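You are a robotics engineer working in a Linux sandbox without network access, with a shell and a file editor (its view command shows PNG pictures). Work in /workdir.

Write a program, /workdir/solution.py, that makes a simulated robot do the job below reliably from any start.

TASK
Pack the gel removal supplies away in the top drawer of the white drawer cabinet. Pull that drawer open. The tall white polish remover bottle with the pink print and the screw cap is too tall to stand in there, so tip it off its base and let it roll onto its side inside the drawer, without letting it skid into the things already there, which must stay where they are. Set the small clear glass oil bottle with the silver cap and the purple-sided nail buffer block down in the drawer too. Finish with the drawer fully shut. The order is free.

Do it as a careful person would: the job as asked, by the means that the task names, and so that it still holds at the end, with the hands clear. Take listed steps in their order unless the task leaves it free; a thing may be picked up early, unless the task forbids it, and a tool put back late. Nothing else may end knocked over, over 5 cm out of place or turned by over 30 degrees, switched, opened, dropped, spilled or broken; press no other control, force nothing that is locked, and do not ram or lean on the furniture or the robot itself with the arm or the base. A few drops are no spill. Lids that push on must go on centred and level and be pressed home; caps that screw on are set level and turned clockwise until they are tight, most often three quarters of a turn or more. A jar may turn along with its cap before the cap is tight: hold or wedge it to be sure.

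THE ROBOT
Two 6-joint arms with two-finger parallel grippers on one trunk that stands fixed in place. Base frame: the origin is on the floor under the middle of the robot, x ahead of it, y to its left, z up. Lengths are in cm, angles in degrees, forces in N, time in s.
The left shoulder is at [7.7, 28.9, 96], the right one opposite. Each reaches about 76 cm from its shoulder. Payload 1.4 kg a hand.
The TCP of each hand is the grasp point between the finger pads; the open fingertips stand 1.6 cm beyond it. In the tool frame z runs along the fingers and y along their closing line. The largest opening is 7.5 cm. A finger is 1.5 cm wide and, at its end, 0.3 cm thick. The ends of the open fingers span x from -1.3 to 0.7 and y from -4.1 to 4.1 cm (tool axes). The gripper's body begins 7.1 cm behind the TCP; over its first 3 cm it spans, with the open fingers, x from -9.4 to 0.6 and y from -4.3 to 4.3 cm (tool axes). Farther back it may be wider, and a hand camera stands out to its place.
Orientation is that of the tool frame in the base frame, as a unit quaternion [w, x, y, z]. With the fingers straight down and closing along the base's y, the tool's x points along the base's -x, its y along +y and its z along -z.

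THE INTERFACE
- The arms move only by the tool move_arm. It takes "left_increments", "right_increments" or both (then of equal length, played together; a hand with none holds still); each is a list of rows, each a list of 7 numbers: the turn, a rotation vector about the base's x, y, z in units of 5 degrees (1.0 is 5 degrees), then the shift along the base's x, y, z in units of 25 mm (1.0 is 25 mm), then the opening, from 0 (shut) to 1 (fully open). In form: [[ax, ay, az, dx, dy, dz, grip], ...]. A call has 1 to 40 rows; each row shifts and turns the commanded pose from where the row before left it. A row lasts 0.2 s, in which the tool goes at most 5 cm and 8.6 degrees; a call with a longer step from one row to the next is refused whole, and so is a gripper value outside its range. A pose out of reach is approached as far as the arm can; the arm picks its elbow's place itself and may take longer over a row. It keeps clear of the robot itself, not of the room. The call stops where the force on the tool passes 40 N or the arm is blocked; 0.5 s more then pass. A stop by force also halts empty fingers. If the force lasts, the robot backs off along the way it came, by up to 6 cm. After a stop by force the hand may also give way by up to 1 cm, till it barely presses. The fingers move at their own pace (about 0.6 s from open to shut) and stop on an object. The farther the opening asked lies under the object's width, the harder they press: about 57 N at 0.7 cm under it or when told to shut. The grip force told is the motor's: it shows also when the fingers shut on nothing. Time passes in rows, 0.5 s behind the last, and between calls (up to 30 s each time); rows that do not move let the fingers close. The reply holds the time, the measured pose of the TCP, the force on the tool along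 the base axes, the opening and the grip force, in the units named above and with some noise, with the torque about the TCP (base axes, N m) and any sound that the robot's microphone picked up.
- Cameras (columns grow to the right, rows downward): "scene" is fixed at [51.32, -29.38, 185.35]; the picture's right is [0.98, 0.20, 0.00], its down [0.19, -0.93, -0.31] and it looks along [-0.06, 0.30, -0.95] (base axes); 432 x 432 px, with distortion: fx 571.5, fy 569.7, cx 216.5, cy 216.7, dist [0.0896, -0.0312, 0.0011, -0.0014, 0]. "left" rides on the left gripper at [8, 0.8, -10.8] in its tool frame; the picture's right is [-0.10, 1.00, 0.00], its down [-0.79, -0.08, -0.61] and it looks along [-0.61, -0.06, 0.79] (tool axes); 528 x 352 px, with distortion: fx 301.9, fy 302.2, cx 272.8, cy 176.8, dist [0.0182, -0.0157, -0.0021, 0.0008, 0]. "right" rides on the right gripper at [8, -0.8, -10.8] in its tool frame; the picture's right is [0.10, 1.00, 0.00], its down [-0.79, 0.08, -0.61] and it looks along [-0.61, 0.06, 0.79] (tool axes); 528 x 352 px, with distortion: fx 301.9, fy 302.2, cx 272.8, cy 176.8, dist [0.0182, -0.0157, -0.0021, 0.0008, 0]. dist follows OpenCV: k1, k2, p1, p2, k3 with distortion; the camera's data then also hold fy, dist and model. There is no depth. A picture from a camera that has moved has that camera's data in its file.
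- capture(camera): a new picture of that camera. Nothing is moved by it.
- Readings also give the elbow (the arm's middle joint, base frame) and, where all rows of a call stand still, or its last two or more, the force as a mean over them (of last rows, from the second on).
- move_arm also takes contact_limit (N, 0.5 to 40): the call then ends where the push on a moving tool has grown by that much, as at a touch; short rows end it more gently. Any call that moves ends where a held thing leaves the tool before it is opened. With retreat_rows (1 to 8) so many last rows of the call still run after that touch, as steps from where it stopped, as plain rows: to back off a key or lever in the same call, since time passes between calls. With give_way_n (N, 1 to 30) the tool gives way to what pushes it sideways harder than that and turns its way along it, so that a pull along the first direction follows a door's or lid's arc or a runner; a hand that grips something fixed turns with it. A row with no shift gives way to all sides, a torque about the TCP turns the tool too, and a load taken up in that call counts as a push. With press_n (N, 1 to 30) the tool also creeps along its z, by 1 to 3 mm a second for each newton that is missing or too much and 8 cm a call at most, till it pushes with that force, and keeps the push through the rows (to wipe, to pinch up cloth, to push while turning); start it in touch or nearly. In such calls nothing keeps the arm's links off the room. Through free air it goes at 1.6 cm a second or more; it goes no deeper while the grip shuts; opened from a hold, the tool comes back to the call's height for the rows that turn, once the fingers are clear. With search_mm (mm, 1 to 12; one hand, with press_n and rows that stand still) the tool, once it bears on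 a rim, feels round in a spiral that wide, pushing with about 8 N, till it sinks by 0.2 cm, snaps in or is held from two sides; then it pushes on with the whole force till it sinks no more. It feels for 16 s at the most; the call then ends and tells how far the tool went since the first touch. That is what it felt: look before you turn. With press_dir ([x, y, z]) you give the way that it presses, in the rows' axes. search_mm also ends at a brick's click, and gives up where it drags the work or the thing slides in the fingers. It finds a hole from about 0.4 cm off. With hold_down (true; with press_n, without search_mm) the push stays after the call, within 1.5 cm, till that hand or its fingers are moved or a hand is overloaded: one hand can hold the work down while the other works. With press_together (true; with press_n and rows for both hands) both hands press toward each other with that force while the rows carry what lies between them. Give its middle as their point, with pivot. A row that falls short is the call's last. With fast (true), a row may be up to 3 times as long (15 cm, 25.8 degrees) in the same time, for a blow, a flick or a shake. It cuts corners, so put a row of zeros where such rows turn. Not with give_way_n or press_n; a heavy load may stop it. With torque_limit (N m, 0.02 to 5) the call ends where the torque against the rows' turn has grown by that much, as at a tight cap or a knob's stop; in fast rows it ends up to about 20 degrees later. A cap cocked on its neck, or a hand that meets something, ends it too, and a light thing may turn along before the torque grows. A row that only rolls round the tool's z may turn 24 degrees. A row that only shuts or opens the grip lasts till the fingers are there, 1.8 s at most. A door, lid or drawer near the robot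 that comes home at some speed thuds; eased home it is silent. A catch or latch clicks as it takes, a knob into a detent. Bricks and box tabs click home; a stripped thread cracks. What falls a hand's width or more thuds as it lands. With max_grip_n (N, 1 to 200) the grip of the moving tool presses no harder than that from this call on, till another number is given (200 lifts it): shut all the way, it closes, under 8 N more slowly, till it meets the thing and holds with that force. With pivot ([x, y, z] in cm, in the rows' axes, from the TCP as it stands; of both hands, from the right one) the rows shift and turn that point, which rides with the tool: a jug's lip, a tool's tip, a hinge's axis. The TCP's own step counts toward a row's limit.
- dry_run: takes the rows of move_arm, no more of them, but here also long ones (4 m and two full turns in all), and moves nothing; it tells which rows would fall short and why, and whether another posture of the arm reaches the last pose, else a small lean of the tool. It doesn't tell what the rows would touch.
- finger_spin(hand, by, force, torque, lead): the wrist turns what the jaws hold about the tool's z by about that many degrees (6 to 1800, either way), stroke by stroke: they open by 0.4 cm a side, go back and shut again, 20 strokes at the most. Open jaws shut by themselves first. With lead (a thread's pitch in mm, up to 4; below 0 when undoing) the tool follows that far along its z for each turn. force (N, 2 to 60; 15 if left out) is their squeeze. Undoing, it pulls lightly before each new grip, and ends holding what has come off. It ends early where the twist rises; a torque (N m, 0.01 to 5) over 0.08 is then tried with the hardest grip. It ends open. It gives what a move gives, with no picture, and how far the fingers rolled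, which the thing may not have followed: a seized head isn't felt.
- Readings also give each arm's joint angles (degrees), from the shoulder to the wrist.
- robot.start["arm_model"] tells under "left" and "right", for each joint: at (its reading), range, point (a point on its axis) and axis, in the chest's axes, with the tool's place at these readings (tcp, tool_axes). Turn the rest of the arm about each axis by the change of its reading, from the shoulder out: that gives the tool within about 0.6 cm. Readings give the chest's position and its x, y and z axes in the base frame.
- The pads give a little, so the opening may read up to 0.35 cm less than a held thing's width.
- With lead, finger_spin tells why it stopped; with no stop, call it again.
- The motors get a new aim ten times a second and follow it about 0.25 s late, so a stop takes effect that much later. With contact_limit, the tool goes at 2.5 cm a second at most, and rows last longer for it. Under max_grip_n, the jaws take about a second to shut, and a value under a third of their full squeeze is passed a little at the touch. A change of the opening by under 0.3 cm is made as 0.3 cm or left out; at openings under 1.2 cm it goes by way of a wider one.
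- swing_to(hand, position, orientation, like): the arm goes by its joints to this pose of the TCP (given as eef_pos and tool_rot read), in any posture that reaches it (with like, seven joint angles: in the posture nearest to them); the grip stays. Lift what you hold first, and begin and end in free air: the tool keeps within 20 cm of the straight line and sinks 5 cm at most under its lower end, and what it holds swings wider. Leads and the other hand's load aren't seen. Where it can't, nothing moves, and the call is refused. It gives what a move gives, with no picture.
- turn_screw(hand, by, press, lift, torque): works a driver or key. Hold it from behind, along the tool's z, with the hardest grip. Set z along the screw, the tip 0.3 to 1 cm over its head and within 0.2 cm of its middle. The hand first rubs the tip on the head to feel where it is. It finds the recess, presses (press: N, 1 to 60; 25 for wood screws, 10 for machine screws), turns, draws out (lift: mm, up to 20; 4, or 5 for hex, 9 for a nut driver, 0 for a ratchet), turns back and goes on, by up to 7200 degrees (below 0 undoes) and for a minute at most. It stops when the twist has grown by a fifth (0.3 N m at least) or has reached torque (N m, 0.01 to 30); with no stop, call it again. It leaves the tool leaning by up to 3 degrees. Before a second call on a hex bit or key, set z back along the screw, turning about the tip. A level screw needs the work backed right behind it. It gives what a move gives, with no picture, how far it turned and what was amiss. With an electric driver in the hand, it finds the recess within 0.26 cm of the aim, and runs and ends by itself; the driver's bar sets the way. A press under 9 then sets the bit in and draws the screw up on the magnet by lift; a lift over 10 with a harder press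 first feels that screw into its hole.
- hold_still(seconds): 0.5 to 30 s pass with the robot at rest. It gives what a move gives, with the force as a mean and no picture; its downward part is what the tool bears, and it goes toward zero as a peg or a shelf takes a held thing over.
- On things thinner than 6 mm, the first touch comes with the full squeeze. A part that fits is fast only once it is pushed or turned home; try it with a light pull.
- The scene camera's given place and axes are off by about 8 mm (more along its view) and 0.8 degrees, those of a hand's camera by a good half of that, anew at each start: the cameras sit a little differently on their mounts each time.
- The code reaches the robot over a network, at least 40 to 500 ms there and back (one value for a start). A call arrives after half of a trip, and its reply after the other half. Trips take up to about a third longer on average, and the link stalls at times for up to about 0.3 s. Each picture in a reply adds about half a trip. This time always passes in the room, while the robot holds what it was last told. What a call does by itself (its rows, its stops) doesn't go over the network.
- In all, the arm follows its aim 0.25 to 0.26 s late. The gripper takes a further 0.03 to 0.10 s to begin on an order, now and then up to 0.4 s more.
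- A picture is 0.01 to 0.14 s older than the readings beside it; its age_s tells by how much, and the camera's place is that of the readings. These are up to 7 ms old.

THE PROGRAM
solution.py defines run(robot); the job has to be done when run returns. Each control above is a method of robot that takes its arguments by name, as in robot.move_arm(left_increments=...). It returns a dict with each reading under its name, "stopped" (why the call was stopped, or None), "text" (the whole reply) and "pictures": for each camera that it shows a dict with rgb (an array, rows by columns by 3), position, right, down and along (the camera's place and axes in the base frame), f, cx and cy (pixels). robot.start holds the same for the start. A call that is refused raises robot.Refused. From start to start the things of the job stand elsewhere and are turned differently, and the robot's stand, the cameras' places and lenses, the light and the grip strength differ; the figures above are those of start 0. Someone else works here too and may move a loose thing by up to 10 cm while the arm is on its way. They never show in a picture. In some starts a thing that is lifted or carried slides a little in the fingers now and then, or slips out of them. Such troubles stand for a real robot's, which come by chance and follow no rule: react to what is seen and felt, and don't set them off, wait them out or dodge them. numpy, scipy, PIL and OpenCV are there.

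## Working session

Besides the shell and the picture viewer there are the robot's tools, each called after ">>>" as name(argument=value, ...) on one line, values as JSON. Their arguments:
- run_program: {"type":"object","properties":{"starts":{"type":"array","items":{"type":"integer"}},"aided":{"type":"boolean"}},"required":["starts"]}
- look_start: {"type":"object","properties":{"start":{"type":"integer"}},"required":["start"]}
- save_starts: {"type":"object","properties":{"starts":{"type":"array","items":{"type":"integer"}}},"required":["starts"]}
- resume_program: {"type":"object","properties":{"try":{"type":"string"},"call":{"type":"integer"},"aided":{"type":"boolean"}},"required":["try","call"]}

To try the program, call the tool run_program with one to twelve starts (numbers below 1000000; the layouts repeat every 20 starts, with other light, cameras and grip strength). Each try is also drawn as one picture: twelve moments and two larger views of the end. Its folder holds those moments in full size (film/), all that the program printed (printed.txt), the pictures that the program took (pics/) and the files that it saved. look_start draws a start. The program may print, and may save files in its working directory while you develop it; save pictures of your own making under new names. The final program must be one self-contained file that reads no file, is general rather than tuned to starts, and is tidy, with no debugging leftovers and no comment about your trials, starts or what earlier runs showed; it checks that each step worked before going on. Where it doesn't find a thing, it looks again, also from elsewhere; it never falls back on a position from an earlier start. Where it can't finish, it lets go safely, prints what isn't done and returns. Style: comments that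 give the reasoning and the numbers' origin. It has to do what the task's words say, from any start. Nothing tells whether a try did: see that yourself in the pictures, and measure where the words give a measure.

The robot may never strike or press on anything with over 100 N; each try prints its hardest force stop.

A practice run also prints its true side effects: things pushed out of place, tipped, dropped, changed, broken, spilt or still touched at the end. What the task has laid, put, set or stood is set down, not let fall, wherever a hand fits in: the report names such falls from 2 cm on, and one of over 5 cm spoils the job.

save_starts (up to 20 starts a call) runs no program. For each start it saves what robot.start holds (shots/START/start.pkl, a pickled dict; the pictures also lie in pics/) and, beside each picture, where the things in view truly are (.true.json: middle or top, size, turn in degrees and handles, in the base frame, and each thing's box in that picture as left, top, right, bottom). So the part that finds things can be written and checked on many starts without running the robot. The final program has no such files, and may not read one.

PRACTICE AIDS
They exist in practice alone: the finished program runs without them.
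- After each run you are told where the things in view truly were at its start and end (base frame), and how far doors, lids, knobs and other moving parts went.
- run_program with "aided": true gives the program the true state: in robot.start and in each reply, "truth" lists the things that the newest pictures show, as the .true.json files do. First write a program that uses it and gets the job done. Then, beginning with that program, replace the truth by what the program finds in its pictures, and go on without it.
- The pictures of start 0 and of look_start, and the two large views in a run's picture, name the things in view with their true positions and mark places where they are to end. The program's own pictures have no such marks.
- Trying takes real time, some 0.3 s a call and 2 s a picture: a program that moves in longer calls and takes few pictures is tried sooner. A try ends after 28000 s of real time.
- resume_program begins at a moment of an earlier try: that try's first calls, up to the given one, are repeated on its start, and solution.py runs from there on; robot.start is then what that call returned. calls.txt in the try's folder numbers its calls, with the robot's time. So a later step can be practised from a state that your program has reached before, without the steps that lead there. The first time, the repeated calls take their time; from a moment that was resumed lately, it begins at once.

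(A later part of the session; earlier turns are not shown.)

```bash
cd /workdir && cat src/70_job.py
```

```text
# --------------------------------------------------------------------------
# The job.
# --------------------------------------------------------------------------

# The remover is thin plastic and the buffer is foam, so they get some ten times their weight.  Glass bears more.
GRIP_FORCE = {REMOVER: 20.0, OIL: 30.0, BUFFER: 8.0}
FULL_GRIP = 200.0       # lifts the limit; the smooth bar needs all of the grip against the catch's 15 to 35 N
EASY_GRIP = 30.0        # holds the bar against the runners' drag, and still lets the fingers turn on it
OPEN_ENOUGH = 24.0      # the contents take up about 10 cm, and the falling remover needs 14 more
SHUT = 0.5              # the pictures show the shut drawer within 0.2 cm of flush
ASTRAY = 3.0            # two views of one thing differ by less, for all the play in the arms
PUSHES = 3              # tries at pushing the remover over before it is tipped in the fingers
TRIES = 8               # failures at one part of the job before it is given up
# Directions to look in (room's frame): down and ahead, then from either side, then flatter.
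SIDES = np.array([(0.2, 0.0, -1.0), (0.2, 0.45, -1.0), (0.2, -0.45, -1.0), (0.8, 0.0, -1.0)])


def patch(us, vs, zs):
    """A lattice of points."""
    return np.stack(grid(us, vs, zs), -1)


def moved_with(p, R, old, new):
    """A pose of the tool on a thing that has turned up elsewhere.  A big change calls for a new plan instead."""
    own = 2 if old.lying else np.abs(old.axes[2]).argmin()
    turned = wrap(bearing(new.axes[:, own]) - bearing(old.axes[:, own]), 360 if old.lying else SYMMETRY[old.name])
    if abs(turned) > 15 or np.linalg.norm((new.centre - old.centre)[:2]) > ASTRAY:
        raise Trouble("it doesn't lie as thought")
    return new.centre + turn(2, turned) @ (p - old.centre), turn(2, turned) @ R


class Job:
    """Works out, again and again, what is to be done next from what has been seen."""

    def __init__(self, robot):
        self.robot = robot
        readings = dict(robot.start)
        left, right = self.hands = [Hand(robot, name, readings) for name in HANDS]
        left.other, right.other = right, left
        self.hand = left                # the one at work
        self.room = None
        self.opened = False             # the drawer is out, and its contents are known
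        self.way_back = None            # the hand that drew it out, and its poses from over the handle to the catch
        self.set_down = set()           # what a hand has put in the drawer
        self.pushes = 0                 # tries at pushing the remover over
        self.failures = collections.Counter()

    def choose(self, plan, *details):
        """Give the work to the hand with the cheapest plan; returns that plan's poses."""
        plans = [plan(hand, *details) for hand in self.hands]
        best = np.argmin([cost + 0.3 * (hand is not self.hand) for hand, (cost, _, _) in zip(self.hands, plans)])
        if not np.isfinite(plans[best][0]):
            raise Trouble("neither arm reaches")
        self.hand = self.hands[best]
        return plans[best][1:]

    # ---- looking

    def look_at(self, points, along, hand=None):
        """A picture of points (room's frame) from about 45 cm; None if no hand gets there."""
        details = self.room.to_base(points), self.room.axes @ along, 45.0
        plans = {h: plan_view(h, *details) for h in ([hand] if hand else self.hands)}
        hand = min(plans, key=lambda h: plans[h][0] + 0.7 * (h is not self.hand))
        cost, p, R = plans[hand]
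        if cost > 10:
            return None
        self.hand, hand.opening = hand, FULL_GAP
        hand.travel(p, R)
        return hand.look()

    def look_at_cabinet(self, hand=None, **options):
        """How the cabinet's front shows, from the first side from which it shows well; else None."""
        for aside in np.roll((0.0, 0.3, -0.3), self.failures["opening"] + self.failures["shutting"]):
            view = self.look_at(patch([FRONT_U], (-15, 0, 15), (25, 40, 55, 66)), (0.75, aside, -0.65), hand)
            seen = view and Seen(view, self.room, **options)
            if seen and seen.score > 0.4:       # a fit that is a drawer or an edge off scores less
                return seen
        return None

    def calibrate(self, hand):
        """The cabinet's front shows how a hand is skewed, and where the cabinet stands."""
        seen = self.look_at_cabinet(hand, about=(FRONT_U, 0, 52), reach=8.0, rolls=(-5, -2.5, 0, 2.5, 5), tilt=2.5)
        if seen:
            p, R = hand.read_pose()
            hand.skew = hand.skew - to_rotvec(seen.turn) @ hand.wrist_axes(p, R)
            self.room.origin[:2] -= (seen.undo(p) - p)[:2]

    def find_furniture(self):
        """Roughly in the scene picture, then closely with each hand's camera."""
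        def views():
            yield View(self.robot.start["pictures"]["scene"])
            for hand in self.hands:
                hand.park()
            yield View(self.robot.capture(camera="scene")["pictures"]["scene"])
            for hand in self.hands:
                yield hand.look()

        fits = (find_room(Sight(view, furniture=True)) for view in views())
        room = next((room for room, score in fits if score > 0.3), None)
        if room is None:
            raise Trouble("the cabinet isn't in sight")
        room.missing = dict.fromkeys(SIZE)
        self.room = self.hands[0].room = self.hands[1].room = room
        for hand in self.hands:
            self.calibrate(hand)

    def spot(self, view, wanted=None):
        """Enter the things that a picture shows.  Returns the wanted one just as it shows there, or None."""
        room, sight, feet, found = self.room, Sight(view), self.room.footing(), {}
        for name in [*room.things, *room.missing]:
            # Someone may have moved it by 10 cm, and the remover's middle goes as far when it falls.
            near = np.linalg.norm((feet - room.things[name].centre)[:, :2], axis=1) < 15 if name in room.things else ...
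            thing, score = find_thing(sight, name, feet[near])
            # What merely happens to be in the picture has to show whole, and more surely.
            spare, whole = (0.0, 0.6) if name == wanted else (0.04, 0.9)
            if score > SURE[name] + spare and share_in_sight(view, thing) > whole:
                # A flat line of sight tells the place worse than it is known already.
                if name == wanted or name in room.missing or unit(view.eye - thing.centre)[2] > 0.7:
                    found[name] = thing
        if wanted in found and not self.inside(wanted):
            # A small difference is one between the views, and holds for the neighbours too.
            shift = (found[wanted].centre - room.things[wanted].centre) * (1, 1, 0)
            for name, thing in room.things.items():
                thing.centre += shift * (np.linalg.norm(shift) < ASTRAY and not self.inside(name))
        for thing in found.values():
            room.note(thing)
        return found.get(wanted)

    def look_in_drawer(self, along, wanted=None, pulls=None):
        """Enter how far the drawer is out and what is in it.  Returns the wanted thing, and where the floor showed."""
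        room = self.room
        points = np.r_[patch(np.linspace(FRONT_U - room.pull, 0, 5), (-12, 0, 12), [DRAWER_Z + 3]),
                       patch([2 - room.pull], (-12, 0, 12), [GAP_TOP_Z])]
        if wanted in room.things:
            points = np.r_[points, np.repeat(room.to_room(room.things[wanted].box().corners()), 2, 0)]
        view = self.look_at(points, along)
        if not view:
            return None, False
        seen = Seen(view, room, (-10, 0, GAP_TOP_Z), 2.0, (-1.5, 0, 1.5), pulls)
        if seen.score > 0.35:
            room.pull, view = max(seen.pull, 0.0), seen.righted(view)
        elif pulls is not None:
            return None, False
        thing = self.spot(view, wanted)
        boxes, shown = find_contents(view, room)
        for box in [] if room.missing else boxes:
            if np.min([b.distance(box.corners()) for b in room.contents] + [np.full(8, np.inf)], 0).max() > 1.5:
                room.contents.append(box)
        return thing, shown

    def check(self, name):
        """See how a thing has come to rest in the drawer."""
        if not any(self.look_in_drawer(along, name)[0] for along in SIDES):
            self.room.lose(name, self.room.things[name].centre)
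            raise Trouble("it doesn't show in the drawer")

    def survey(self):
        """Look for what is missing, from one side after another."""
        room = self.room
        # First round where it was; then over the desk in patches that fill a picture, and in the drawer (None).
        last = [near for near in room.missing.values() if near is not None and not room.in_drawer(near)]
        spots = [room.to_room(near)[:2] for near in last] + [(-16, 36), (-16, 54), None, (5, 36), (5, 58)]
        sides = np.roll(SIDES, -max(max(self.failures[name] for name in room.missing) - 1, 0), 0)
        for along, spot in itertools.product(sides, spots):
            if not room.missing:
                return
            if spot is not None:
                view = self.look_at(patch((-11, 0, 11), (-11, 0, 11), [DESK_Z + 3]) + (*spot, 0), along + (0.25, 0, 0))
                if view:
                    self.spot(view)
            elif self.opened:
                self.look_in_drawer(along)
        for name in list(room.missing):
            print(f"The {name} isn't to be found.")
            del room.missing[name]

    # ---- the drawer

    def grip_handle(self, p, R):
        """Come in along the fingers and shut them on the bar."""
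        hand = self.hand
        hand.move(p - HANDLE_CLEAR * R[:, 2], R, within=0.3)
        hand.follow(p, R, 4.0)
        if not 0.5 < hand.fingers(0, EASY_GRIP) < 1.9:      # the bar is 1.2 cm thick
            self.leave_handle()
            raise Trouble("the fingers missed the handle")

    def leave_handle(self):
        """Let go and back off.  Returns the pose at which the fingers opened."""
        hand = self.hand
        hand.relax()
        hand.fingers(HANDLE_GAP)
        p, R = hand.pose()
        hand.follow(p - HANDLE_CLEAR * R[:, 2], R, 6.0)
        return p, R

    def open_drawer(self):
        """Steer to the handle by the hand's camera, draw the drawer out, and map its floor."""
        room = self.room
        p, R = self.choose(plan_pull)
        hand, inwards = self.hand, room.axes[:, 0]
        hand.opening = HANDLE_GAP
        hand.travel(p[0], R[0])
        seen = Seen(hand.look(), room, (-room.pull, 0, HANDLE_Z), 3.0, (-2, 0, 2))
        if seen.score < 0.22 or np.linalg.norm(seen.shift) > ASTRAY:
            hand.shun(p[0], R[0])
            if not room.pull:
                self.calibrate(hand)
            raise Trouble("the handle doesn't show where it should")
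        room.origin[:2] += seen.shift[:2]
        p = p + seen.shift
        self.grip_handle(p[1], R[1])
        hand.fingers(0, FULL_GRIP)
        freed = hand.creep(-inwards, lambda: (p[1] - hand.pose()[0]) @ inwards > CATCH + 1.0)
        slipped = hand.fingers(0, EASY_GRIP) < 0.5
        if freed and not slipped and not hand.follow(p[3:], R[3:], 7.0):
            # The runners' drag keeps the soft arm short of its aim; that is made up once.
            lag = (hand.pose()[0] - p[-1]) @ inwards
            if lag > 0.7:
                hand.follow(p[-1], R[-1], 4.0, strain=-min(lag, 2.0) * inwards)
        slipped = hand.read("finger_gap") < 0.5
        there, axes = self.leave_handle()
        out = -room.to_room(there)[0]
        if slipped or out < CATCH:
            hand.shun(p[1], R[1])
        if out < CATCH:
            raise Trouble("the drawer didn't come")
        room.slide(out)
        hand.withdraw(5.0)
        # The way back ends short of the catch, with the tool as it was turned for the shut drawer.
        back = [i for i in range(len(p) - 1, 2, -1) if (p[i] - there) @ inwards > 2.0]
        p_back, R_back = np.r_[[hand.pose()[0], there], p[back + [2]]], np.r_[[axes, axes], R[back + [1]]]
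        self.way_back = None if slipped else (hand, p_back, R_back)

        # Look from more sides till nearly all of the floor that is out has been seen.
        shown, pulls = False, np.arange(0, 42, 0.8) if slipped else room.pull + np.arange(-4, 4.1, 0.8)
        for along in SIDES:
            shown = shown | self.look_in_drawer(along, pulls=None if np.any(shown) else pulls)[1]
            if np.any(shown) and shown[:int((room.pull - 4) / FLOOR_CELL)].mean() > 0.85:
                break
        if not np.any(shown) or room.pull < (OPEN_ENOUGH if self.failures["opening"] else -room.to_room(p[-1])[0] - 3):
            raise Trouble("the drawer doesn't show as open")
        self.opened = True

    def press_home(self):
        """Work the drawer into its catch.  That clicks about 1 mm short of home, so one more step follows."""
        hand, inwards = self.hand, self.room.axes[:, 0]
        if hand.creep(inwards, lambda: "click" in hand.heard):
            hand.creep(inwards, lambda: True)

    def guide_in(self):
        """Take the drawer back by its handle, the way it came.  Returns how far out the hand has left it."""
        hand, p, R = self.way_back
        self.hand, self.way_back, hand.opening = hand, None, HANDLE_GAP
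        hand.travel(p[0], R[0])
        self.grip_handle(p[1], R[1])
        if not hand.follow(p[2:], R[2:], 6.0):
            self.press_home()
        return -self.room.to_room(self.leave_handle()[0])[0]

    def push_in(self):
        """Push the drawer in by its front.  Returns how far out the hand has left it."""
        p, R = self.choose(plan_push)
        hand, inwards = self.hand, self.room.axes[:, 0]
        hand.fingers(0, 10.0)
        hand.travel(p[0], R[0])
        hand.move(p[1], R[1], within=0.5)
        if not hand.follow(p[2:], R[2:], 5.0):
            self.press_home()
        p, R = hand.pose()
        hand.follow(p - 4.0 * inwards + 2.0 * UP, R, 8.0)
        return FRONT_U - self.room.to_room(p + R @ (-0.3, 0, FINGERTIP))[0]

    def shut_drawer(self):
        """The catch snaps a loose drawer home and jolts what is in it, so the handle is held if it can be."""
        room = self.room
        for hand in self.hands:
            hand.heard = ""
        out = self.guide_in() if self.way_back else self.push_in()
        clicked = "click" in self.hand.heard
        room.slide(0.0 if clicked else max(0.0, out))
        self.hand.withdraw(5.0)
        seen = room.pull < 4 and self.look_at_cabinet(about=(0, 0, HANDLE_Z), reach=3.0, rolls=(-2, 0, 2),
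                                                      pulls=np.arange(0, 4.1, 0.5))
        # The catch clicks as it takes; only a plain gap in the picture counts against that.
        if seen and (not clicked or seen.pull > CATCH):
            room.slide(seen.pull)
        if room.pull > SHUT:
            raise Trouble("the drawer is still out")

    # ---- the things

    def home_in(self, name, planned, p, R):
        """Look at a thing from close by.  Returns a planned pose of the tool as moved with it."""
        thing = self.spot(self.hand.look(), name)
        # The view from here is flat, so a thing that seems to have fallen over is looked at again from above.
        if thing is None or thing.height != planned.height:
            self.room.lose(name, planned.centre)
            self.hand.shun(p, R)
            raise Trouble("it doesn't show as it was")
        return moved_with(p, R, planned, thing)

    def close_on(self, name, width):
        """Shut the fingers and tell by their gap whether they hold the thing; if not, they end open."""
        hand = self.hand
        # The buffer's foam gives by a quarter, and the oil's cap is half its width.  Pads and remover give by
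        # up to 0.6 cm; with less of a gap, it is held off its middle and could be squeezed out.  That limit
        # eases with each grip that it has ruled out, in case the pads are softer.
        least = width - 0.55 - 0.1 * self.failures["grip", name] if name == REMOVER else 0.62 * width
        for _ in range(3):
            opening, gap = hand.opening, hand.fingers(0, GRIP_FORCE[name])
            if least < gap < width + 0.7:
                return True
            hand.fingers(opening)
            if gap < width:
                break
            # A fingertip has caught on something, such as the desk's edge.
            hand.move(hand.pose()[0] + 0.35 * UP, within=0.15)
        self.failures["grip", name] += 1
        return False

    def close_in(self, carry, name):
        """Steer by the hand's camera, in two looks, to just short of a grip.  Returns the grip's pose."""
        hand, planned, p, R = carry.hand, copy.deepcopy(self.room.things[name]), carry.p, carry.R
        hand.opening = FULL_GAP
        hand.travel(p - STAND_OFF * R[:, 2], R)
        for second, back in enumerate((4.0, 3.0)):
            before, (p, R) = p, self.home_in(name, planned, carry.p, carry.R)
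            if second and name != BUFFER:
                # A fit may settle on lines inside a bottle's outline.  That puts it too
                # far away, never too near, so the nearer of the two ranges counts.
                sight = unit(R @ (STAND_OFF * UP - hand.camera.eye))
                p = p - max((p - before) @ sight, 0) * sight
            hand.opening = open_for(carry.width, PICK_SPARE - self.room.leeway)
            # The hand may think itself a little too high or low; the plans go by the desk's true height.
            way = [*p[:2], carry.p[2]] - np.array([[0.0], [3.0]]) * R[:, 2]
            if hand.quality(way, R[None], hand.opening, without=[name], graze=True).min() < 0.3:
                hand.shun(carry.p, carry.R)
                raise Trouble("the planned grip can't be taken where it lies")
            hand.move(p - back * R[:, 2], R, within=0.3)
        return p, R

    def pick(self, carry, name):
        """Grip a thing and lift it.  The flat buffer is taken with the fingertips felt down to the desk."""
        room, hand = self.room, carry.hand
        p, R = self.close_in(carry, name)
        if name == BUFFER:
            hand.touch_down(p, R)
            hand.follow(hand.pose()[0] - 0.25 * UP, R, 3.0)
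        else:
            hand.follow(p, R, 4.0)
        if not self.close_on(name, carry.width):
            hand.shun(p, R)
            raise Trouble("the fingers didn't close on it")
        thing = room.things.pop(name)
        thing.centre[2] += p[2] - carry.p[2]
        centre, axes = in_tool(thing, *hand.pose())
        hand.load, hand.unloaded = (name, centre * (1, 0, 1), axes), hand.slack
        hand.width = hand.read("finger_gap")
        self.set_down.discard(name)
        hand.withdraw(5.0)
        room.leeway = 0.0
        self.still_held()

    def still_held(self):
        """Fingers that have shut by more than the pads give have lost the thing."""
        hand = self.hand
        if hand.read("finger_gap") < hand.width - 0.6:
            self.room.lose(hand.load[0], hand.held().centre)
            hand.load, hand.slack = None, hand.unloaded
            raise Trouble("it slipped out of the fingers")

    def put(self, places):
        """Set what is held down at the best of some places, feeling for the ground."""
        hand = self.hand
        p, R, cost = put_poses(hand, places, *hand.load[1:], hand.width + 0.4)
        if not np.isfinite(cost).any():
            raise Trouble("there is no place for it within reach")
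        p, R = p[cost.argmin()], R[cost.argmin()]
        hand.travel(p + 9.0 * UP, R)
        hand.move(p + 3.0 * UP, R, speed=6.0)
        self.still_held()
        hand.touch_down(p, R)
        self.still_held()
        self.let_go()

    def let_go(self):
        """Open only a little wider than the thing, so that the fingers touch no neighbour."""
        hand = self.hand
        thing = hand.held()
        self.room.note(thing)
        if self.room.in_drawer(thing.centre):
            self.set_down.add(thing.name)
        hand.load, hand.slack = None, hand.unloaded
        hand.relax()
        hand.fingers(open_for(hand.width, 2.4))
        hand.withdraw()

    def carry(self, name, carry):
        """Pick and put.  A remover that is still to be tipped is checked when the hand comes back to it."""
        self.hand = carry.hand
        self.pick(carry, name)
        self.put(carry.places)
        if name in self.set_down and not self.to_be_tipped(name):
            self.check(name)

    def tip(self):
        """Push the remover over, by its cap, where it stands in the drawer."""
        room = self.room
        self.pushes += 1
        p, R = self.choose(plan_tip)
        hand = self.hand
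        hand.opening = FULL_GAP
        hand.travel(p[0], R[0])
        p = p + self.home_in(REMOVER, copy.deepcopy(room.things[REMOVER]), p[0], R[0])[0] - p[0]
        hand.fingers(FORK_GAP)
        hand.move(p[1], R[1], within=0.3)
        hand.follow(p[2:], R[2:], 3.0)
        hand.move(p[0], R[0])
        self.check(REMOVER)
        if not room.things[REMOVER].lying:
            raise Trouble("it still stands")

    # ---- what comes next

    def inside(self, name):
        return name in self.room.things and self.room.in_drawer(self.room.things[name].centre)

    def packed(self, name):
        """The remover has to lie, and the oil to stand, for it might leak."""
        return name in self.set_down and self.inside(name) and self.room.things[name].lying == (name == REMOVER)

    def to_be_tipped(self, name):
        """Whether this is the remover, and it stands in the drawer with room to fall."""
        if name != REMOVER or name not in self.set_down or not self.inside(name) or self.pushes >= PUSHES:
            return False
        thing = self.room.things[name]
        return thing.axes[2, 2] > 0.95 and room_to_fall(self.room, thing.centre - UP * thing.height / 2) > 0.3

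    def plan_for(self, name):
        """The remover is stood up, to be pushed over.  Failing that, it is let go leaning past its balance, or laid."""
        thing = self.room.things[name]
        leans = (0, 35, 90)[int(self.pushes >= PUSHES):] if name == REMOVER else [0]
        for twice, lean in itertools.product((False, True) if thing.lying else [False], leans):
            carry = plan_carry(self.hands, thing, drawer_places(self.room, name, lean), twice)
            if carry.hand:
                break
        return carry

    def cost_after(self, first, others):
        """What other things will cost once the first carry's thing is in its place, and maybe in their way."""
        if not first.hand:
            return 0.0
        name, things = first.end.name, self.room.things
        was, things[name] = things[name], first.end
        cost = sum(min(self.plan_for(other).cost, 100.0) for other in others if other != name)
        things[name] = was
        return cost

    def doubt(self, name):
        """No plan reaches a thing: it was seen wrongly, its only grip is shunned, or it lies against another."""
        for hand in self.hands:
            hand.shunned.clear()
        self.room.leeway = min(self.room.leeway + 0.5, 1.5)
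        self.room.lose(name, self.room.things[name].centre)
        raise Trouble("neither arm can bring it to the drawer")

    def next_step(self):
        """What the next step is about, and the step; None when nothing more can be done before shutting."""
        room = self.room
        if room.missing:
            return "looking", self.survey
        if not self.opened:
            return "opening", self.open_drawer
        todo = [name for name in SIZE if name in room.things and not self.packed(name) and self.failures[name] < TRIES]
        if REMOVER in todo and self.to_be_tipped(REMOVER):
            return REMOVER, self.tip
        # The remover goes first, while it has room to fall; the others in the order that is easier.
        for names in [n for n in todo if n == REMOVER], [n for n in todo if n != REMOVER]:
            plans = {name: self.plan_for(name) for name in names}
            name = min(names, key=lambda n: plans[n].cost + self.cost_after(plans[n], names), default=None)
            if name and plans[name].hand:
                return name, lambda: self.carry(name, plans[name])
        return (todo[0], lambda: self.doubt(todo[0])) if todo else None

    def attempt(self, about, step):
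        """Take a step; if it fails, say why and get the hand free."""
        try:
            step()
            return True
        except Trouble as trouble:
            print(f"{about}: {trouble}")
            self.failures[about] += 1
            self.get_free()
            return False

    def get_free(self):
        """Back away, and put down what is held: on the desk, in the drawer, or else on whatever lies below."""
        hand = self.hand
        hand.withdraw(6.0)
        for make, lean in (desk_places, 0), (drawer_places, 0), (desk_places, 90), (None, 0):
            if hand.load:
                try:
                    self.still_held()
                    if make:
                        self.put(make(self.room, hand.load[0], lean))
                    else:
                        self.lower_here()
                except Trouble:
                    hand.withdraw(6.0)

    def lower_here(self):
        """Set what is held straight down, if there is bare ground under all of it."""
        room, hand, thing = self.room, self.hand, self.hand.held()
        p, R = hand.pose()
        for support in room.supports()[::2]:
            foot = np.r_[thing.centre[:2], support.centre[2] + support.half[2]]
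            rim = foot + (thing.box().corners() - thing.centre) * (1.3, 1.3, 0)
            if support.distance(rim).max() < 0.1 and footroom(room, thing.name, foot) > 0:
                hand.touch_down(p + foot + UP * thing.height / 2 - thing.centre, R)
                return self.let_go()

    def work(self):
        """The whole job, as far as it can be done."""
        while not self.attempt("finding the cabinet", self.find_furniture):
            if self.failures["finding the cabinet"] >= 2:
                return
        # Each thing may need some carries, but the job has to end even if they lead nowhere.
        for _ in range(60):
            step = self.next_step()
            if step is None or self.failures[step[0]] >= TRIES or self.hand.load:
                break
            self.attempt(*step)
        for _ in range(3):
            # A standing remover would be knocked over by the cabinet's rail.
            blocked = self.hand.load or self.inside(REMOVER) and not self.room.things[REMOVER].lying
            if self.room.pull > SHUT and not blocked:
                self.attempt("shutting", self.shut_drawer)

    def leave(self):
        """Park both arms, the one that worked last first."""
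        for hand in self.hand, self.hand.other:
            self.hand = hand
            if not self.attempt("parking", hand.park):
                self.attempt("parking", hand.park)

    def undone(self):
        if self.room is None:
            return ["the cabinet wasn't found, so nothing is packed"]
        left = [f"the {name} isn't packed as it should be" for name in SIZE if not self.packed(name)]
        return left + ["the drawer isn't shut"] * bool(self.room.pull > SHUT)


def run(robot):
    job = Job(robot)
    job.work()
    job.leave()
    undone = job.undone()
    print("Not done: " + "; ".join(undone) + "." if undone else "All three things are in the drawer, and it is shut.")
```

>>> run_program(starts=[195,155,15,133,143,144,145,146,147,148,149,150], aided=true)

```text
start 195: the program ran to its end; ended at 333 s after 125 calls; force stops 0; side effects: none; picture: runs/048_start195/film.png
truly, at the start (base frame, cm): top drawer middle [68.2, 42.8, 58.9], slid to 0.0 (shut 0.0, open 41.5); polish remover bottle middle [37.6, 64.0, 78.4], turned -92.0 degrees; cuticle oil bottle middle [4.1, 56.7, 78.6], turned -45.0 degrees; nail buffer middle [11.7, 53.1, 76.6], turned 94.0 degrees; desk towel middle [36.3, 55.5, 76.3], its own corners [[28.6, 56.3, 76.1], [28.8, 55.7, 76.3], [29.0, 55.9, 76.5], [29.0, 56.6, 76.6]], 27% lying open; lint-free wipe middle [25.3, 62.2, 76.1], its own corners [[20.8, 63.0, 76.1], [24.5, 58.3, 76.2], [29.7, 61.4, 76.1], [26.0, 66.1, 76.2]], 100% lying open; oil brush cap middle [4.1, 56.7, 80.2], turned -45.0 degrees; sanding bit middle [33.9, 67.1, 77.6], turned to -26.4 degrees (shut 0.0, open 360.0); lid middle [43.7, 63.8, 78.4], turned -92.0 degrees; lint-free wipe middle [20.3, 69.5, 76.1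], its own corners [[15.8, 68.7, 76.1], [20.9, 65.5, 76.1], [24.8, 70.2, 76.1], [19.6, 73.4, 76.1]], 100% lying open; handpiece rest middle [39.9, 71.9, 76.9], turned -49.0 degrees; nail drill handpiece middle [39.8, 71.9, 77.6], turned -51.0 degrees
truly, at the end (base frame, cm): top drawer middle [68.2, 42.8, 58.9], slid to 0.0 (shut 0.0, open 41.5); desk towel middle [36.3, 55.5, 76.3], its own corners [[28.6, 56.3, 76.1], [28.8, 55.7, 76.3], [29.0, 55.9, 76.5], [29.0, 56.6, 76.6]], 27% lying open; lint-free wipe middle [25.3, 62.2, 76.1], its own corners [[20.8, 63.0, 76.1], [24.5, 58.3, 76.2], [29.7, 61.4, 76.1], [26.0, 66.1, 76.2]], 100% lying open; sanding bit middle [33.9, 67.1, 77.6], turned to -26.4 degrees (shut 0.0, open 360.0); handpiece rest middle [39.9, 71.9, 76.9], turned -49.0 degrees; nail drill handpiece middle [39.8, 71.9, 77.6], turned -51.0 degrees; lint-free wipe middle [20.3, 69.5, 76.1], its own corners [[15.8, 68.7, 76.1], [20.9, 65.5, 76.1], [24.8, 70.2, 76.1], [19.6, 73.4, 76.1]], 100% lying open
truly, parts that move: top drawer slides from 0 (shut) to 415 (open) mm: 0 at the start, 0 to 347.9 on the way, 0 at the end; sanding bit turns from 0 (shut) to 360 (open) degrees: -26.4 at the start, -26.4 to -26.4 on the way, -26.4 at the end; second drawer slides from 0 (shut) to 415 (open) mm: 0 at the start, 0 to 0 on the way, 0 at the end; third drawer slides from 0 (shut) to 415 (open) mm: 0 at the start, 0 to 0 on the way, 0 at the end; fourth drawer slides from 0 (shut) to 415 (open) mm: 0 at the start, 0 to 0 on the way, 0 at the end
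shutting: the left arm was stopped: out of reach
All three things are in the drawer, and it is shut.

start 155: the program ran to its end; ended at 355 s after 141 calls; force stops 0; side effects: none; picture: runs/048_start155/film.png
truly, at the start (base frame, cm): top drawer middle [68.2, 42.8, 58.9], slid to 0.0 (shut 0.0, open 41.5); polish remover bottle middle [36.1, 64.2, 78.3], turned -67.0 degrees; cuticle oil bottle middle [4.1, 56.7, 78.6], turned -45.0 degrees; nail buffer middle [11.7, 53.1, 76.6], turned 94.0 degrees; desk towel middle [36.1, 55.8, 76.3], its own corners [[28.4, 56.2, 76.1], [28.6, 55.7, 76.3], [28.8, 55.9, 76.5], [28.8, 56.5, 76.6]], 27% lying open; oil brush cap middle [4.1, 56.7, 80.2], turned -45.0 degrees; lint-free wipe middle [25.3, 62.2, 76.1], its own corners [[20.8, 63.0, 76.1], [24.5, 58.3, 76.2], [29.7, 61.4, 76.1], [26.0, 66.1, 76.2]], 100% lying open; sanding bit middle [34.3, 66.5, 77.6], turned to -3.9 degrees (shut 0.0, open 360.0); lint-free wipe middle [20.3, 69.5, 76.1], its own corners [[15.8, 68.7, 76.1], [20.9, 65.5, 76.1], [24.8, 70.2, 76.1], [19.6, 73.4, 76.1]], 100% lying open; lid middle [41.7, 66.7, 78.3], turned -67.0 degrees
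truly, at the end (base frame, cm): top drawer middle [68.2, 42.8, 58.9], slid to 0.0 (shut 0.0, open 41.5); desk towel middle [36.1, 55.7, 76.3], its own corners [[28.5, 56.1, 76.1], [28.7, 55.6, 76.3], [28.9, 55.8, 76.5], [28.8, 56.5, 76.6]], 27% lying open; lint-free wipe middle [25.3, 62.2, 76.1], its own corners [[20.8, 63.0, 76.1], [24.5, 58.3, 76.2], [29.7, 61.4, 76.1], [26.0, 66.1, 76.2]], 100% lying open; sanding bit middle [34.2, 66.7, 77.6], turned to -154.2 degrees (shut 0.0, open 360.0); handpiece rest middle [40.0, 71.8, 76.9], turned -46.0 degrees; nail drill handpiece middle [39.9, 71.8, 77.6], turned -48.0 degrees; lint-free wipe middle [20.3, 69.5, 76.1], its own corners [[15.8, 68.7, 76.1], [20.9, 65.5, 76.1], [24.8, 70.2, 76.1], [19.6, 73.4, 76.1]], 100% lying open
truly, parts that move: top drawer slides from 0 (shut) to 415 (open) mm: 0 at the start, 0 to 353.7 on the way, 0 at the end; sanding bit turns from 0 (shut) to 360 (open) degrees: -3.9 at the start, -157.1 to -3.9 on the way, -154.2 at the end; second drawer slides from 0 (shut) to 415 (open) mm: 0 at the start, 0 to 0 on the way, 0 at the end; third drawer slides from 0 (shut) to 415 (open) mm: 0 at the start, 0 to 0 on the way, 0 at the end; fourth drawer slides from 0 (shut) to 415 (open) mm: 0 at the start, 0 to 0 on the way, 0 at the end; speed dial turns from 0 (shut) to 270 (open) degrees: 0 at the start, 0 to 0 on the way, 0 at the end
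polish remover bottle: it slipped out of the fingers
All three things are in the drawer, and it is shut.

start 15: the program ran to its end; ended at 906 s after 293 calls; force stops 0; side effects: none; picture: runs/048_start15/film.png
truly, at the start (base frame, cm): top drawer middle [68.2, 42.8, 58.9], slid to 0.0 (shut 0.0, open 41.5); polish remover bottle middle [37.5, 64.0, 78.4], turned -92.0 degrees; cuticle oil bottle middle [4.1, 56.7, 78.6], turned -45.0 degrees; nail buffer middle [11.7, 53.1, 76.6], turned 94.0 degrees; desk towel middle [36.3, 55.5, 76.3], its own corners [[28.6, 56.3, 76.1], [28.8, 55.7, 76.3], [29.0, 55.9, 76.5], [29.0, 56.6, 76.6]], 27% lying open; lint-free wipe middle [25.3, 62.2, 76.1], its own corners [[20.8, 63.0, 76.1], [24.5, 58.3, 76.2], [29.7, 61.4, 76.1], [26.0, 66.1, 76.2]], 100% lying open; lid middle [43.6, 63.8, 78.4], turned -92.0 degrees; oil brush cap middle [4.1, 56.7, 80.2], turned -45.0 degrees; lint-free wipe middle [20.3, 69.5, 76.1], its own corners [[15.8, 68.7, 76.1], [20.9, 65.5, 76.1], [24.8, 70.2, 76.1], [19.6, 73.4, 76.1]], 100% lying open; handpiece rest middle [39.9, 71.9, 76.9], turned -49.0 degrees; nail drill handpiece middle [39.8, 71.9, 77.6], turned -51.0 degrees
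truly, at the end (base frame, cm): top drawer middle [68.2, 42.8, 58.9], slid to 0.0 (shut 0.0, open 41.5); desk towel middle [36.3, 55.5, 76.3], its own corners [[28.6, 56.3, 76.1], [28.8, 55.7, 76.3], [29.0, 55.9, 76.5], [29.0, 56.6, 76.6]], 27% lying open; lint-free wipe middle [25.3, 62.2, 76.1], its own corners [[20.8, 63.0, 76.1], [24.5, 58.3, 76.2], [29.7, 61.4, 76.1], [26.0, 66.1, 76.2]], 100% lying open; handpiece rest middle [39.9, 71.9, 76.9], turned -49.0 degrees; nail drill handpiece middle [39.8, 71.9, 77.6], turned -51.0 degrees; lint-free wipe middle [20.3, 69.5, 76.1], its own corners [[15.8, 68.7, 76.1], [20.9, 65.5, 76.1], [24.8, 70.2, 76.1], [19.6, 73.4, 76.1]], 100% lying open
truly, parts that move: top drawer slides from 0 (shut) to 415 (open) mm: 0 at the start, 0 to 355.1 on the way, 0 at the end; second drawer slides from 0 (shut) to 415 (open) mm: 0 at the start, 0 to 0 on the way, 0 at the end; third drawer slides from 0 (shut) to 415 (open) mm: 0 at the start, 0 to 0 on the way, 0 at the end; fourth drawer slides from 0 (shut) to 415 (open) mm: 0 at the start, 0 to 0 on the way, 0 at the end; speed dial turns from 0 (shut) to 270 (open) degrees: 0 at the start, 0 to 0 on the way, 0 at the end; sanding bit turns from 0 (shut) to 360 (open) degrees: -23.6 at the start, -24.1 to -23.6 on the way, -24.1 at the end
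polish remover bottle: the left arm was stopped: stopped in row 16 (left hand): the held thing left the tool; the comman
polish remover bottle: neither arm can bring it to the drawer
polish remover bottle: neither arm can bring it to the drawer
polish remover bottle: neither arm can bring it to the drawer
polish remover bottle: neither arm can bring it to the drawer
polish remover bottle: neither arm can bring it to the drawer
polish remover bottle: neither arm can bring it to the drawer
polish remover bottle: neither arm can bring it to the drawer
Not done: the polish remover bottle isn't packed as it should be.

start 133: the program ran to its end; ended at 425 s after 150 calls; force stops 0; side effects: none; picture: runs/048_start133/film.png
truly, at the start (base frame, cm): top drawer middle [83.5, -8.0, 58.9], slid to 0.0 (shut 0.0, open 41.5); polish remover bottle middle [51.1, 23.0, 82.6], turned 132.0 degrees; cuticle oil bottle middle [51.1, 33.0, 78.6], turned -90.0 degrees; nail buffer middle [38.7, 27.4, 76.6], turned -63.0 degrees; lid middle [51.1, 23.0, 88.7], turned 132.0 degrees; oil brush cap middle [51.1, 33.0, 80.2], turned -90.0 degrees; desk towel middle [69.9, 24.1, 76.3], its own corners [[64.6, 29.6, 76.1], [64.4, 29.1, 76.3], [64.6, 29.0, 76.5], [65.0, 29.5, 76.6]], 28% lying open; lint-free wipe middle [66.9, 36.1, 76.1], its own corners [[64.2, 39.9, 76.1], [63.6, 33.9, 76.2], [69.5, 32.4, 76.1], [70.1, 38.4, 76.2]], 100% lying open
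truly, at the end (base frame, cm): top drawer middle [83.5, -8.0, 58.9], slid to 0.01 (shut 0.0, open 41.5); cuticle oil bottle middle [87.4, -5.9, 59.1], turned -118.0 degrees; nail buffer middle [90.0, -13.8, 57.2], turned 90.0 degrees; lint-free wipe middle [66.9, 36.1, 76.1], its own corners [[64.2, 39.9, 76.1], [63.6, 33.9, 76.2], [69.5, 32.4, 76.1], [70.1, 38.4, 76.2]], 100% lying open; lint-free wipe middle [68.5, 44.8, 76.1], its own corners [[64.7, 47.4, 76.1], [66.1, 41.5, 76.1], [72.2, 42.2, 76.1], [70.8, 48.0, 76.1]], 100% lying open
truly, parts that move: top drawer slides from 0 (shut) to 415 (open) mm: 0 at the start, 0 to 360.4 on the way, 0.1 at the end; second drawer slides from 0 (shut) to 415 (open) mm: 0 at the start, 0 to 0 on the way, 0 at the end; third drawer slides from 0 (shut) to 415 (open) mm: 0 at the start, 0 to 0 on the way, 0 at the end; fourth drawer slides from 0 (shut) to 415 (open) mm: 0 at the start, 0 to 0 on the way, 0 at the end; sanding bit turns from 0 (shut) to 360 (open) degrees: 0 at the start, 0 to 0 on the way, 0 at the end
oil bottle: it slipped out of the fingers
All three things are in the drawer, and it is shut.

start 143: the program ran to its end; ended at 808 s after 278 calls; force stops 0; side effects: none; picture: runs/048_start143/film.png
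truly, at the start (base frame, cm): top drawer middle [78.5, -8.0, 58.9], slid to 0.0 (shut 0.0, open 41.5); polish remover bottle middle [49.9, 44.3, 82.6], turned -180.0 degrees; cuticle oil bottle middle [43.0, 44.6, 78.6], turned -90.0 degrees; nail buffer middle [43.4, 23.7, 76.6], turned 134.0 degrees; oil brush cap middle [43.0, 44.6, 80.2], turned -90.0 degrees; lid middle [49.9, 44.3, 88.7], turned -180.0 degrees; lint-free wipe middle [61.9, 36.1, 76.1], its own corners [[59.3, 39.9, 76.1], [58.6, 33.9, 76.2], [64.5, 32.4, 76.1], [65.1, 38.4, 76.2]], 100% lying open; desk towel middle [64.9, 24.1, 76.3], its own corners [[59.6, 29.6, 76.1], [59.4, 29.1, 76.3], [59.6, 29.0, 76.5], [60.0, 29.4, 76.6]], 28% lying open; lint-free wipe middle [63.5, 44.8, 76.1], its own corners [[59.7, 47.4, 76.1], [61.2, 41.5, 76.1], [67.2, 42.1, 76.1], [65.8, 48.0, 76.1]], 100% lying open
truly, at the end (base frame, cm): top drawer middle [78.5, -8.0, 58.9], slid to 0.0 (shut 0.0, open 41.5); cuticle oil bottle middle [85.9, -15.0, 59.1], turned 87.0 degrees; lint-free wipe middle [61.9, 36.1, 76.1], its own corners [[59.3, 39.9, 76.1], [58.6, 33.9, 76.2], [64.5, 32.4, 76.1], [65.1, 38.4, 76.2]], 100% lying open; lint-free wipe middle [63.5, 44.8, 76.1], its own corners [[59.7, 47.4, 76.1], [61.2, 41.5, 76.1], [67.2, 42.1, 76.1], [65.8, 48.0, 76.1]], 100% lying open; desk towel middle [64.9, 24.1, 76.3], its own corners [[59.6, 29.6, 76.1], [59.4, 29.1, 76.3], [59.6, 29.0, 76.5], [60.0, 29.4, 76.6]], 28% lying open; swatch tray middle [68.0, 60.5, 76.4], turned -90.0 degrees; sanding bit middle [71.3, 32.5, 77.6], turned to 0.0 degrees (shut 0.0, open 360.0)
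truly, parts that move: top drawer slides from 0 (shut) to 415 (open) mm: 0 at the start, 0 to 312.4 on the way, 0 at the end; second drawer slides from 0 (shut) to 415 (open) mm: 0 at the start, 0 to 0 on the way, 0 at the end; sanding bit turns from 0 (shut) to 360 (open) degrees: 0 at the start, 0 to 0 on the way, 0 at the end; third drawer slides from 0 (shut) to 415 (open) mm: 0 at the start, 0 to 0 on the way, 0 at the end; fourth drawer slides from 0 (shut) to 415 (open) mm: 0 at the start, 0 to 0 on the way, 0 at the end
polish remover bottle: it doesn't lie as thought
polish remover bottle: it doesn't show in the drawer
oil bottle: the left arm was stopped: stopped in row 10 (left hand): the held thing left the tool; the commanded pose is
oil bottle: it doesn't show as it was
oil bottle: it doesn't show as it was
oil bottle: it doesn't show as it was
oil bottle: it doesn't show as it was
oil bottle: it slipped out of the fingers
oil bottle: it doesn't show as it was
All three things are in the drawer, and it is shut.

start 144: the program ran to its end; ended at 397 s after 133 calls; force stops 0; side effects: none; picture: runs/048_start144/film.png
truly, at the start (base frame, cm): top drawer middle [83.5, -13.0, 58.9], slid to 0.0 (shut 0.0, open 41.5); polish remover bottle middle [56.2, 29.3, 82.6], turned -92.0 degrees; cuticle oil bottle middle [48.0, 32.2, 78.6], turned -90.0 degrees; nail buffer middle [39.7, 21.6, 76.6], turned -158.0 degrees; oil brush cap middle [48.0, 32.2, 80.2], turned -90.0 degrees; lid middle [56.2, 29.3, 88.7], turned -92.0 degrees
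truly, at the end (base frame, cm): top drawer middle [83.4, -13.0, 58.9], slid to 0.08 (shut 0.0, open 41.5); cuticle oil bottle middle [85.5, -11.8, 59.1], turned -119.0 degrees; lint-free wipe middle [68.5, 39.8, 76.1], its own corners [[64.7, 42.4, 76.1], [66.2, 36.5, 76.1], [72.2, 37.1, 76.1], [70.8, 43.0, 76.1]], 100% lying open; lint-free wipe middle [66.9, 31.1, 76.1], its own corners [[64.3, 34.9, 76.1], [63.6, 28.9, 76.2], [69.5, 27.4, 76.1], [70.1, 33.4, 76.2]], 100% lying open; swatch stick middle [70.5, 55.3, 76.5], turned 86.0 degrees
truly, parts that move: top drawer slides from 0 (shut) to 415 (open) mm: 0 at the start, 0 to 365.8 on the way, 0.8 at the end; second drawer slides from 0 (shut) to 415 (open) mm: 0 at the start, 0 to 0 on the way, 0 at the end; third drawer slides from 0 (shut) to 415 (open) mm: 0 at the start, 0 to 0 on the way, 0 at the end; fourth drawer slides from 0 (shut) to 415 (open) mm: 0 at the start, 0 to 0 on the way, 0 at the end; sanding bit turns from 0 (shut) to 360 (open) degrees: 0 at the start, 0 to 0 on the way, 0 at the end; speed dial turns from 0 (shut) to 270 (open) degrees: 0 at the start, 0 to 0 on the way, 0 at the end
All three things are in the drawer, and it is shut.

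start 145: the program ran to its end; ended at 432 s after 132 calls; force stops 0; side effects: none; picture: runs/048_start145/film.png
truly, at the start (base frame, cm): top drawer middle [83.5, -8.0, 58.9], slid to 0.0 (shut 0.0, open 41.5); polish remover bottle middle [46.4, 21.1, 82.6], turned -38.0 degrees; cuticle oil bottle middle [54.3, 33.0, 78.6], turned -90.0 degrees; nail buffer middle [46.5, 31.5, 76.6], turned -93.0 degrees; lid middle [46.4, 21.1, 88.7], turned -38.0 degrees; oil brush cap middle [54.3, 33.0, 80.2], turned -90.0 degrees
truly, at the end (base frame, cm): top drawer middle [83.4, -8.0, 58.9], slid to 0.08 (shut 0.0, open 41.5); nail buffer middle [99.4, -14.0, 57.2], turned 0.0 degrees; lint-free wipe middle [66.9, 36.1, 76.1], its own corners [[64.3, 39.9, 76.1], [63.6, 33.9, 76.2], [69.5, 32.4, 76.1], [70.1, 38.4, 76.2]], 100% lying open; lint-free wipe middle [68.5, 44.8, 76.1], its own corners [[64.7, 47.4, 76.1], [66.2, 41.5, 76.1], [72.2, 42.1, 76.1], [70.8, 48.0, 76.1]], 100% lying open
truly, parts that move: top drawer slides from 0 (shut) to 415 (open) mm: 0 at the start, 0 to 372.9 on the way, 0.8 at the end; second drawer slides from 0 (shut) to 415 (open) mm: 0 at the start, 0 to 0 on the way, 0 at the end; third drawer slides from 0 (shut) to 415 (open) mm: 0 at the start, 0 to 0 on the way, 0 at the end; fourth drawer slides from 0 (shut) to 415 (open) mm: 0 at the start, 0 to 0 on the way, 0 at the end; sanding bit turns from 0 (shut) to 360 (open) degrees: 0 at the start, 0 to 0 on the way, 0 at the end
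All three things are in the drawer, and it is shut.

start 146: the program ran to its end; ended at 416 s after 150 calls; force stops 0; side effects: none; picture: runs/048_start146/film.png
truly, at the start (base frame, cm): top drawer middle [83.5, -13.0, 58.9], slid to 0.0 (shut 0.0, open 41.5); polish remover bottle middle [56.2, 15.3, 82.6], turned -146.0 degrees; cuticle oil bottle middle [48.0, 24.3, 78.6], turned -90.0 degrees; nail buffer middle [46.6, 18.9, 76.6], turned -95.0 degrees; oil brush cap middle [48.0, 24.3, 80.2], turned -90.0 degrees; lid middle [56.2, 15.3, 88.7], turned -146.0 degrees
truly, at the end (base frame, cm): top drawer middle [83.5, -13.0, 58.9], slid to 0.0 (shut 0.0, open 41.5); lint-free wipe middle [68.5, 39.8, 76.1], its own corners [[64.7, 42.4, 76.1], [66.2, 36.5, 76.1], [72.2, 37.1, 76.1], [70.8, 43.0, 76.1]], 100% lying open; lint-free wipe middle [66.9, 31.1, 76.1], its own corners [[64.3, 34.9, 76.1], [63.6, 28.9, 76.2], [69.5, 27.4, 76.1], [70.1, 33.4, 76.2]], 100% lying open
truly, parts that move: top drawer slides from 0 (shut) to 415 (open) mm: 0 at the start, 0 to 359.8 on the way, 0 at the end; second drawer slides from 0 (shut) to 415 (open) mm: 0 at the start, 0 to 0 on the way, 0 at the end; third drawer slides from 0 (shut) to 415 (open) mm: 0 at the start, 0 to 0 on the way, 0 at the end; fourth drawer slides from 0 (shut) to 415 (open) mm: 0 at the start, 0 to 0 on the way, 0 at the end; sanding bit turns from 0 (shut) to 360 (open) degrees: 0 at the start, 0 to 0 on the way, 0 at the end
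All three things are in the drawer, and it is shut.

start 147: the program ran to its end; ended at 357 s after 133 calls; force stops 0; side effects: none; picture: runs/048_start147/film.png
truly, at the start (base frame, cm): top drawer middle [83.5, -8.0, 58.9], slid to 0.0 (shut 0.0, open 41.5); polish remover bottle middle [54.1, 24.6, 82.6], turned 136.0 degrees; cuticle oil bottle middle [55.3, 33.0, 78.6], turned -90.0 degrees; nail buffer middle [41.9, 32.8, 76.6], turned 45.0 degrees; lid middle [54.1, 24.6, 88.7], turned 136.0 degrees; oil brush cap middle [55.3, 33.0, 80.2], turned -90.0 degrees
truly, at the end (base frame, cm): top drawer middle [83.5, -8.0, 58.9], slid to 0.0 (shut 0.0, open 41.5); nail buffer middle [89.1, -13.9, 57.2], turned -92.0 degrees; lint-free wipe middle [66.9, 36.1, 76.1], its own corners [[64.2, 39.9, 76.1], [63.6, 33.9, 76.2], [69.5, 32.4, 76.1], [70.1, 38.4, 76.2]], 100% lying open; lint-free wipe middle [68.5, 44.8, 76.1], its own corners [[64.7, 47.4, 76.1], [66.1, 41.5, 76.1], [72.2, 42.2, 76.1], [70.8, 48.0, 76.1]], 100% lying open; desk towel middle [69.9, 24.1, 76.3], its own corners [[64.6, 29.6, 76.1], [64.4, 29.1, 76.3], [64.6, 29.0, 76.5], [65.0, 29.5, 76.6]], 28% lying open
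truly, parts that move: top drawer slides from 0 (shut) to 415 (open) mm: 0 at the start, 0 to 357.9 on the way, 0 at the end; second drawer slides from 0 (shut) to 415 (open) mm: 0 at the start, 0 to 0 on the way, 0 at the end; third drawer slides from 0 (shut) to 415 (open) mm: 0 at the start, 0 to 0 on the way, 0 at the end; fourth drawer slides from 0 (shut) to 415 (open) mm: 0 at the start, 0 to 0 on the way, 0 at the end; sanding bit turns from 0 (shut) to 360 (open) degrees: 0 at the start, 0 to 0 on the way, 0 at the end
All three things are in the drawer, and it is shut.

start 148: the program ran to its end; ended at 460 s after 155 calls; force stops 0; side effects: none; picture: runs/048_start148/film.png
truly, at the start (base frame, cm): top drawer middle [83.5, -13.0, 58.9], slid to 0.0 (shut 0.0, open 41.5); polish remover bottle middle [54.1, 17.7, 82.6], turned 171.0 degrees; cuticle oil bottle middle [48.0, 33.4, 78.6], turned -90.0 degrees; nail buffer middle [39.9, 32.6, 76.6], turned 151.0 degrees; lid middle [54.1, 17.7, 88.7], turned 171.0 degrees; oil brush cap middle [48.0, 33.4, 80.2], turned -90.0 degrees
truly, at the end (base frame, cm): top drawer middle [83.4, -13.0, 58.9], slid to 0.04 (shut 0.0, open 41.5); nail buffer middle [86.4, -11.6, 57.2], turned -149.0 degrees; lint-free wipe middle [68.5, 39.8, 76.1], its own corners [[64.7, 42.4, 76.1], [66.2, 36.5, 76.1], [72.2, 37.1, 76.1], [70.8, 43.0, 76.1]], 100% lying open; lint-free wipe middle [66.9, 31.1, 76.1], its own corners [[64.3, 34.9, 76.1], [63.6, 28.9, 76.2], [69.5, 27.4, 76.1], [70.1, 33.4, 76.2]], 100% lying open
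truly, parts that move: top drawer slides from 0 (shut) to 415 (open) mm: 0 at the start, 0 to 342.3 on the way, 0.4 at the end; second drawer slides from 0 (shut) to 415 (open) mm: 0 at the start, 0 to 0 on the way, 0 at the end; third drawer slides from 0 (shut) to 415 (open) mm: 0 at the start, 0 to 0 on the way, 0 at the end; fourth drawer slides from 0 (shut) to 415 (open) mm: 0 at the start, 0 to 0 on the way, 0 at the end; sanding bit turns from 0 (shut) to 360 (open) degrees: 0 at the start, 0 to 0 on the way, 0 at the end
nail buffer: it doesn't show as it was
All three things are in the drawer, and it is shut.

start 149: the program ran to its end; ended at 427 s after 147 calls; force stops 0; side effects: none; picture: runs/048_start149/film.png
truly, at the start (base frame, cm): top drawer middle [83.5, -8.0, 58.9], slid to 0.0 (shut 0.0, open 41.5); polish remover bottle middle [38.9, 45.2, 82.6], turned -96.0 degrees; cuticle oil bottle middle [48.0, 47.5, 78.6], turned -90.0 degrees; nail buffer middle [44.0, 29.0, 76.6], turned 145.0 degrees; lid middle [38.9, 45.2, 88.7], turned -96.0 degrees; oil brush cap middle [48.0, 47.5, 80.2], turned -90.0 degrees; lint-free wipe middle [66.9, 36.1, 76.1], its own corners [[64.3, 39.9, 76.1], [63.6, 33.9, 76.2], [69.5, 32.4, 76.1], [70.1, 38.4, 76.2]], 100% lying open; desk towel middle [69.9, 24.1, 76.3], its own corners [[64.6, 29.6, 76.1], [64.4, 29.1, 76.3], [64.6, 29.0, 76.5], [65.0, 29.4, 76.6]], 28% lying open
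truly, at the end (base frame, cm): top drawer middle [83.4, -8.0, 58.9], slid to 0.04 (shut 0.0, open 41.5); cuticle oil bottle middle [85.3, -8.6, 59.1], turned -119.0 degrees; nail buffer middle [93.0, -14.1, 57.2], turned -104.0 degrees; lint-free wipe middle [66.9, 36.1, 76.1], its own corners [[64.3, 39.9, 76.1], [63.6, 33.9, 76.2], [69.5, 32.4, 76.1], [70.1, 38.4, 76.2]], 100% lying open; lint-free wipe middle [68.5, 44.8, 76.1], its own corners [[64.7, 47.4, 76.1], [66.2, 41.5, 76.1], [72.2, 42.1, 76.1], [70.8, 48.0, 76.1]], 100% lying open
truly, parts that move: top drawer slides from 0 (shut) to 415 (open) mm: 0 at the start, 0 to 357.5 on the way, 0.4 at the end; second drawer slides from 0 (shut) to 415 (open) mm: 0 at the start, 0 to 0 on the way, 0 at the end; sanding bit turns from 0 (shut) to 360 (open) degrees: 0 at the start, 0 to 0 on the way, 0 at the end; third drawer slides from 0 (shut) to 415 (open) mm: 0 at the start, 0 to 0 on the way, 0 at the end; fourth drawer slides from 0 (shut) to 415 (open) mm: 0 at the start, 0 to 0 on the way, 0 at the end
All three things are in the drawer, and it is shut.

start 150: the program ran to its end; ended at 512 s after 155 calls; force stops 0; side effects: none; picture: runs/048_start150/film.png
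truly, at the start (base frame, cm): top drawer middle [83.5, -18.0, 58.9], slid to 0.0 (shut 0.0, open 41.5); polish remover bottle middle [47.0, 9.9, 82.6], turned -20.0 degrees; cuticle oil bottle middle [48.0, 36.0, 78.6], turned -90.0 degrees; nail buffer middle [42.3, 18.7, 76.6], turned -162.0 degrees; lid middle [47.0, 9.9, 88.7], turned -20.0 degrees; oil brush cap middle [48.0, 36.0, 80.2], turned -90.0 degrees; lint-free wipe middle [66.9, 26.1, 76.1], its own corners [[64.2, 29.9, 76.1], [63.6, 23.9, 76.2], [69.5, 22.4, 76.1], [70.1, 28.4, 76.2]], 100% lying open; desk towel middle [69.9, 14.1, 76.3], its own corners [[64.6, 19.6, 76.1], [64.4, 19.1, 76.3], [64.6, 19.0, 76.5], [65.0, 19.4, 76.6]], 28% lying open
truly, at the end (base frame, cm): top drawer middle [83.5, -18.0, 58.9], slid to 0.0 (shut 0.0, open 41.5); cuticle oil bottle middle [85.6, -8.8, 59.1], turned -76.0 degrees; lint-free wipe middle [68.5, 34.8, 76.1], its own corners [[64.7, 37.4, 76.1], [66.2, 31.5, 76.1], [72.2, 32.1, 76.1], [70.8, 38.0, 76.1]], 100% lying open; lint-free wipe middle [66.9, 26.1, 76.1], its own corners [[64.2, 29.9, 76.1], [63.6, 23.9, 76.2], [69.5, 22.4, 76.1], [70.1, 28.4, 76.2]], 100% lying open
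truly, parts that move: top drawer slides from 0 (shut) to 415 (open) mm: 0 at the start, 0 to 363.1 on the way, 0 at the end; second drawer slides from 0 (shut) to 415 (open) mm: 0 at the start, 0 to 0 on the way, 0 at the end; third drawer slides from 0 (shut) to 415 (open) mm: 0 at the start, 0 to 0 on the way, 0 at the end; sanding bit turns from 0 (shut) to 360 (open) degrees: 0 at the start, 0 to 0 on the way, 0 at the end; fourth drawer slides from 0 (shut) to 415 (open) mm: 0 at the start, 0 to 0 on the way, 0 at the end
nail buffer: it doesn't show as it was
All three things are in the drawer, and it is shut.
```

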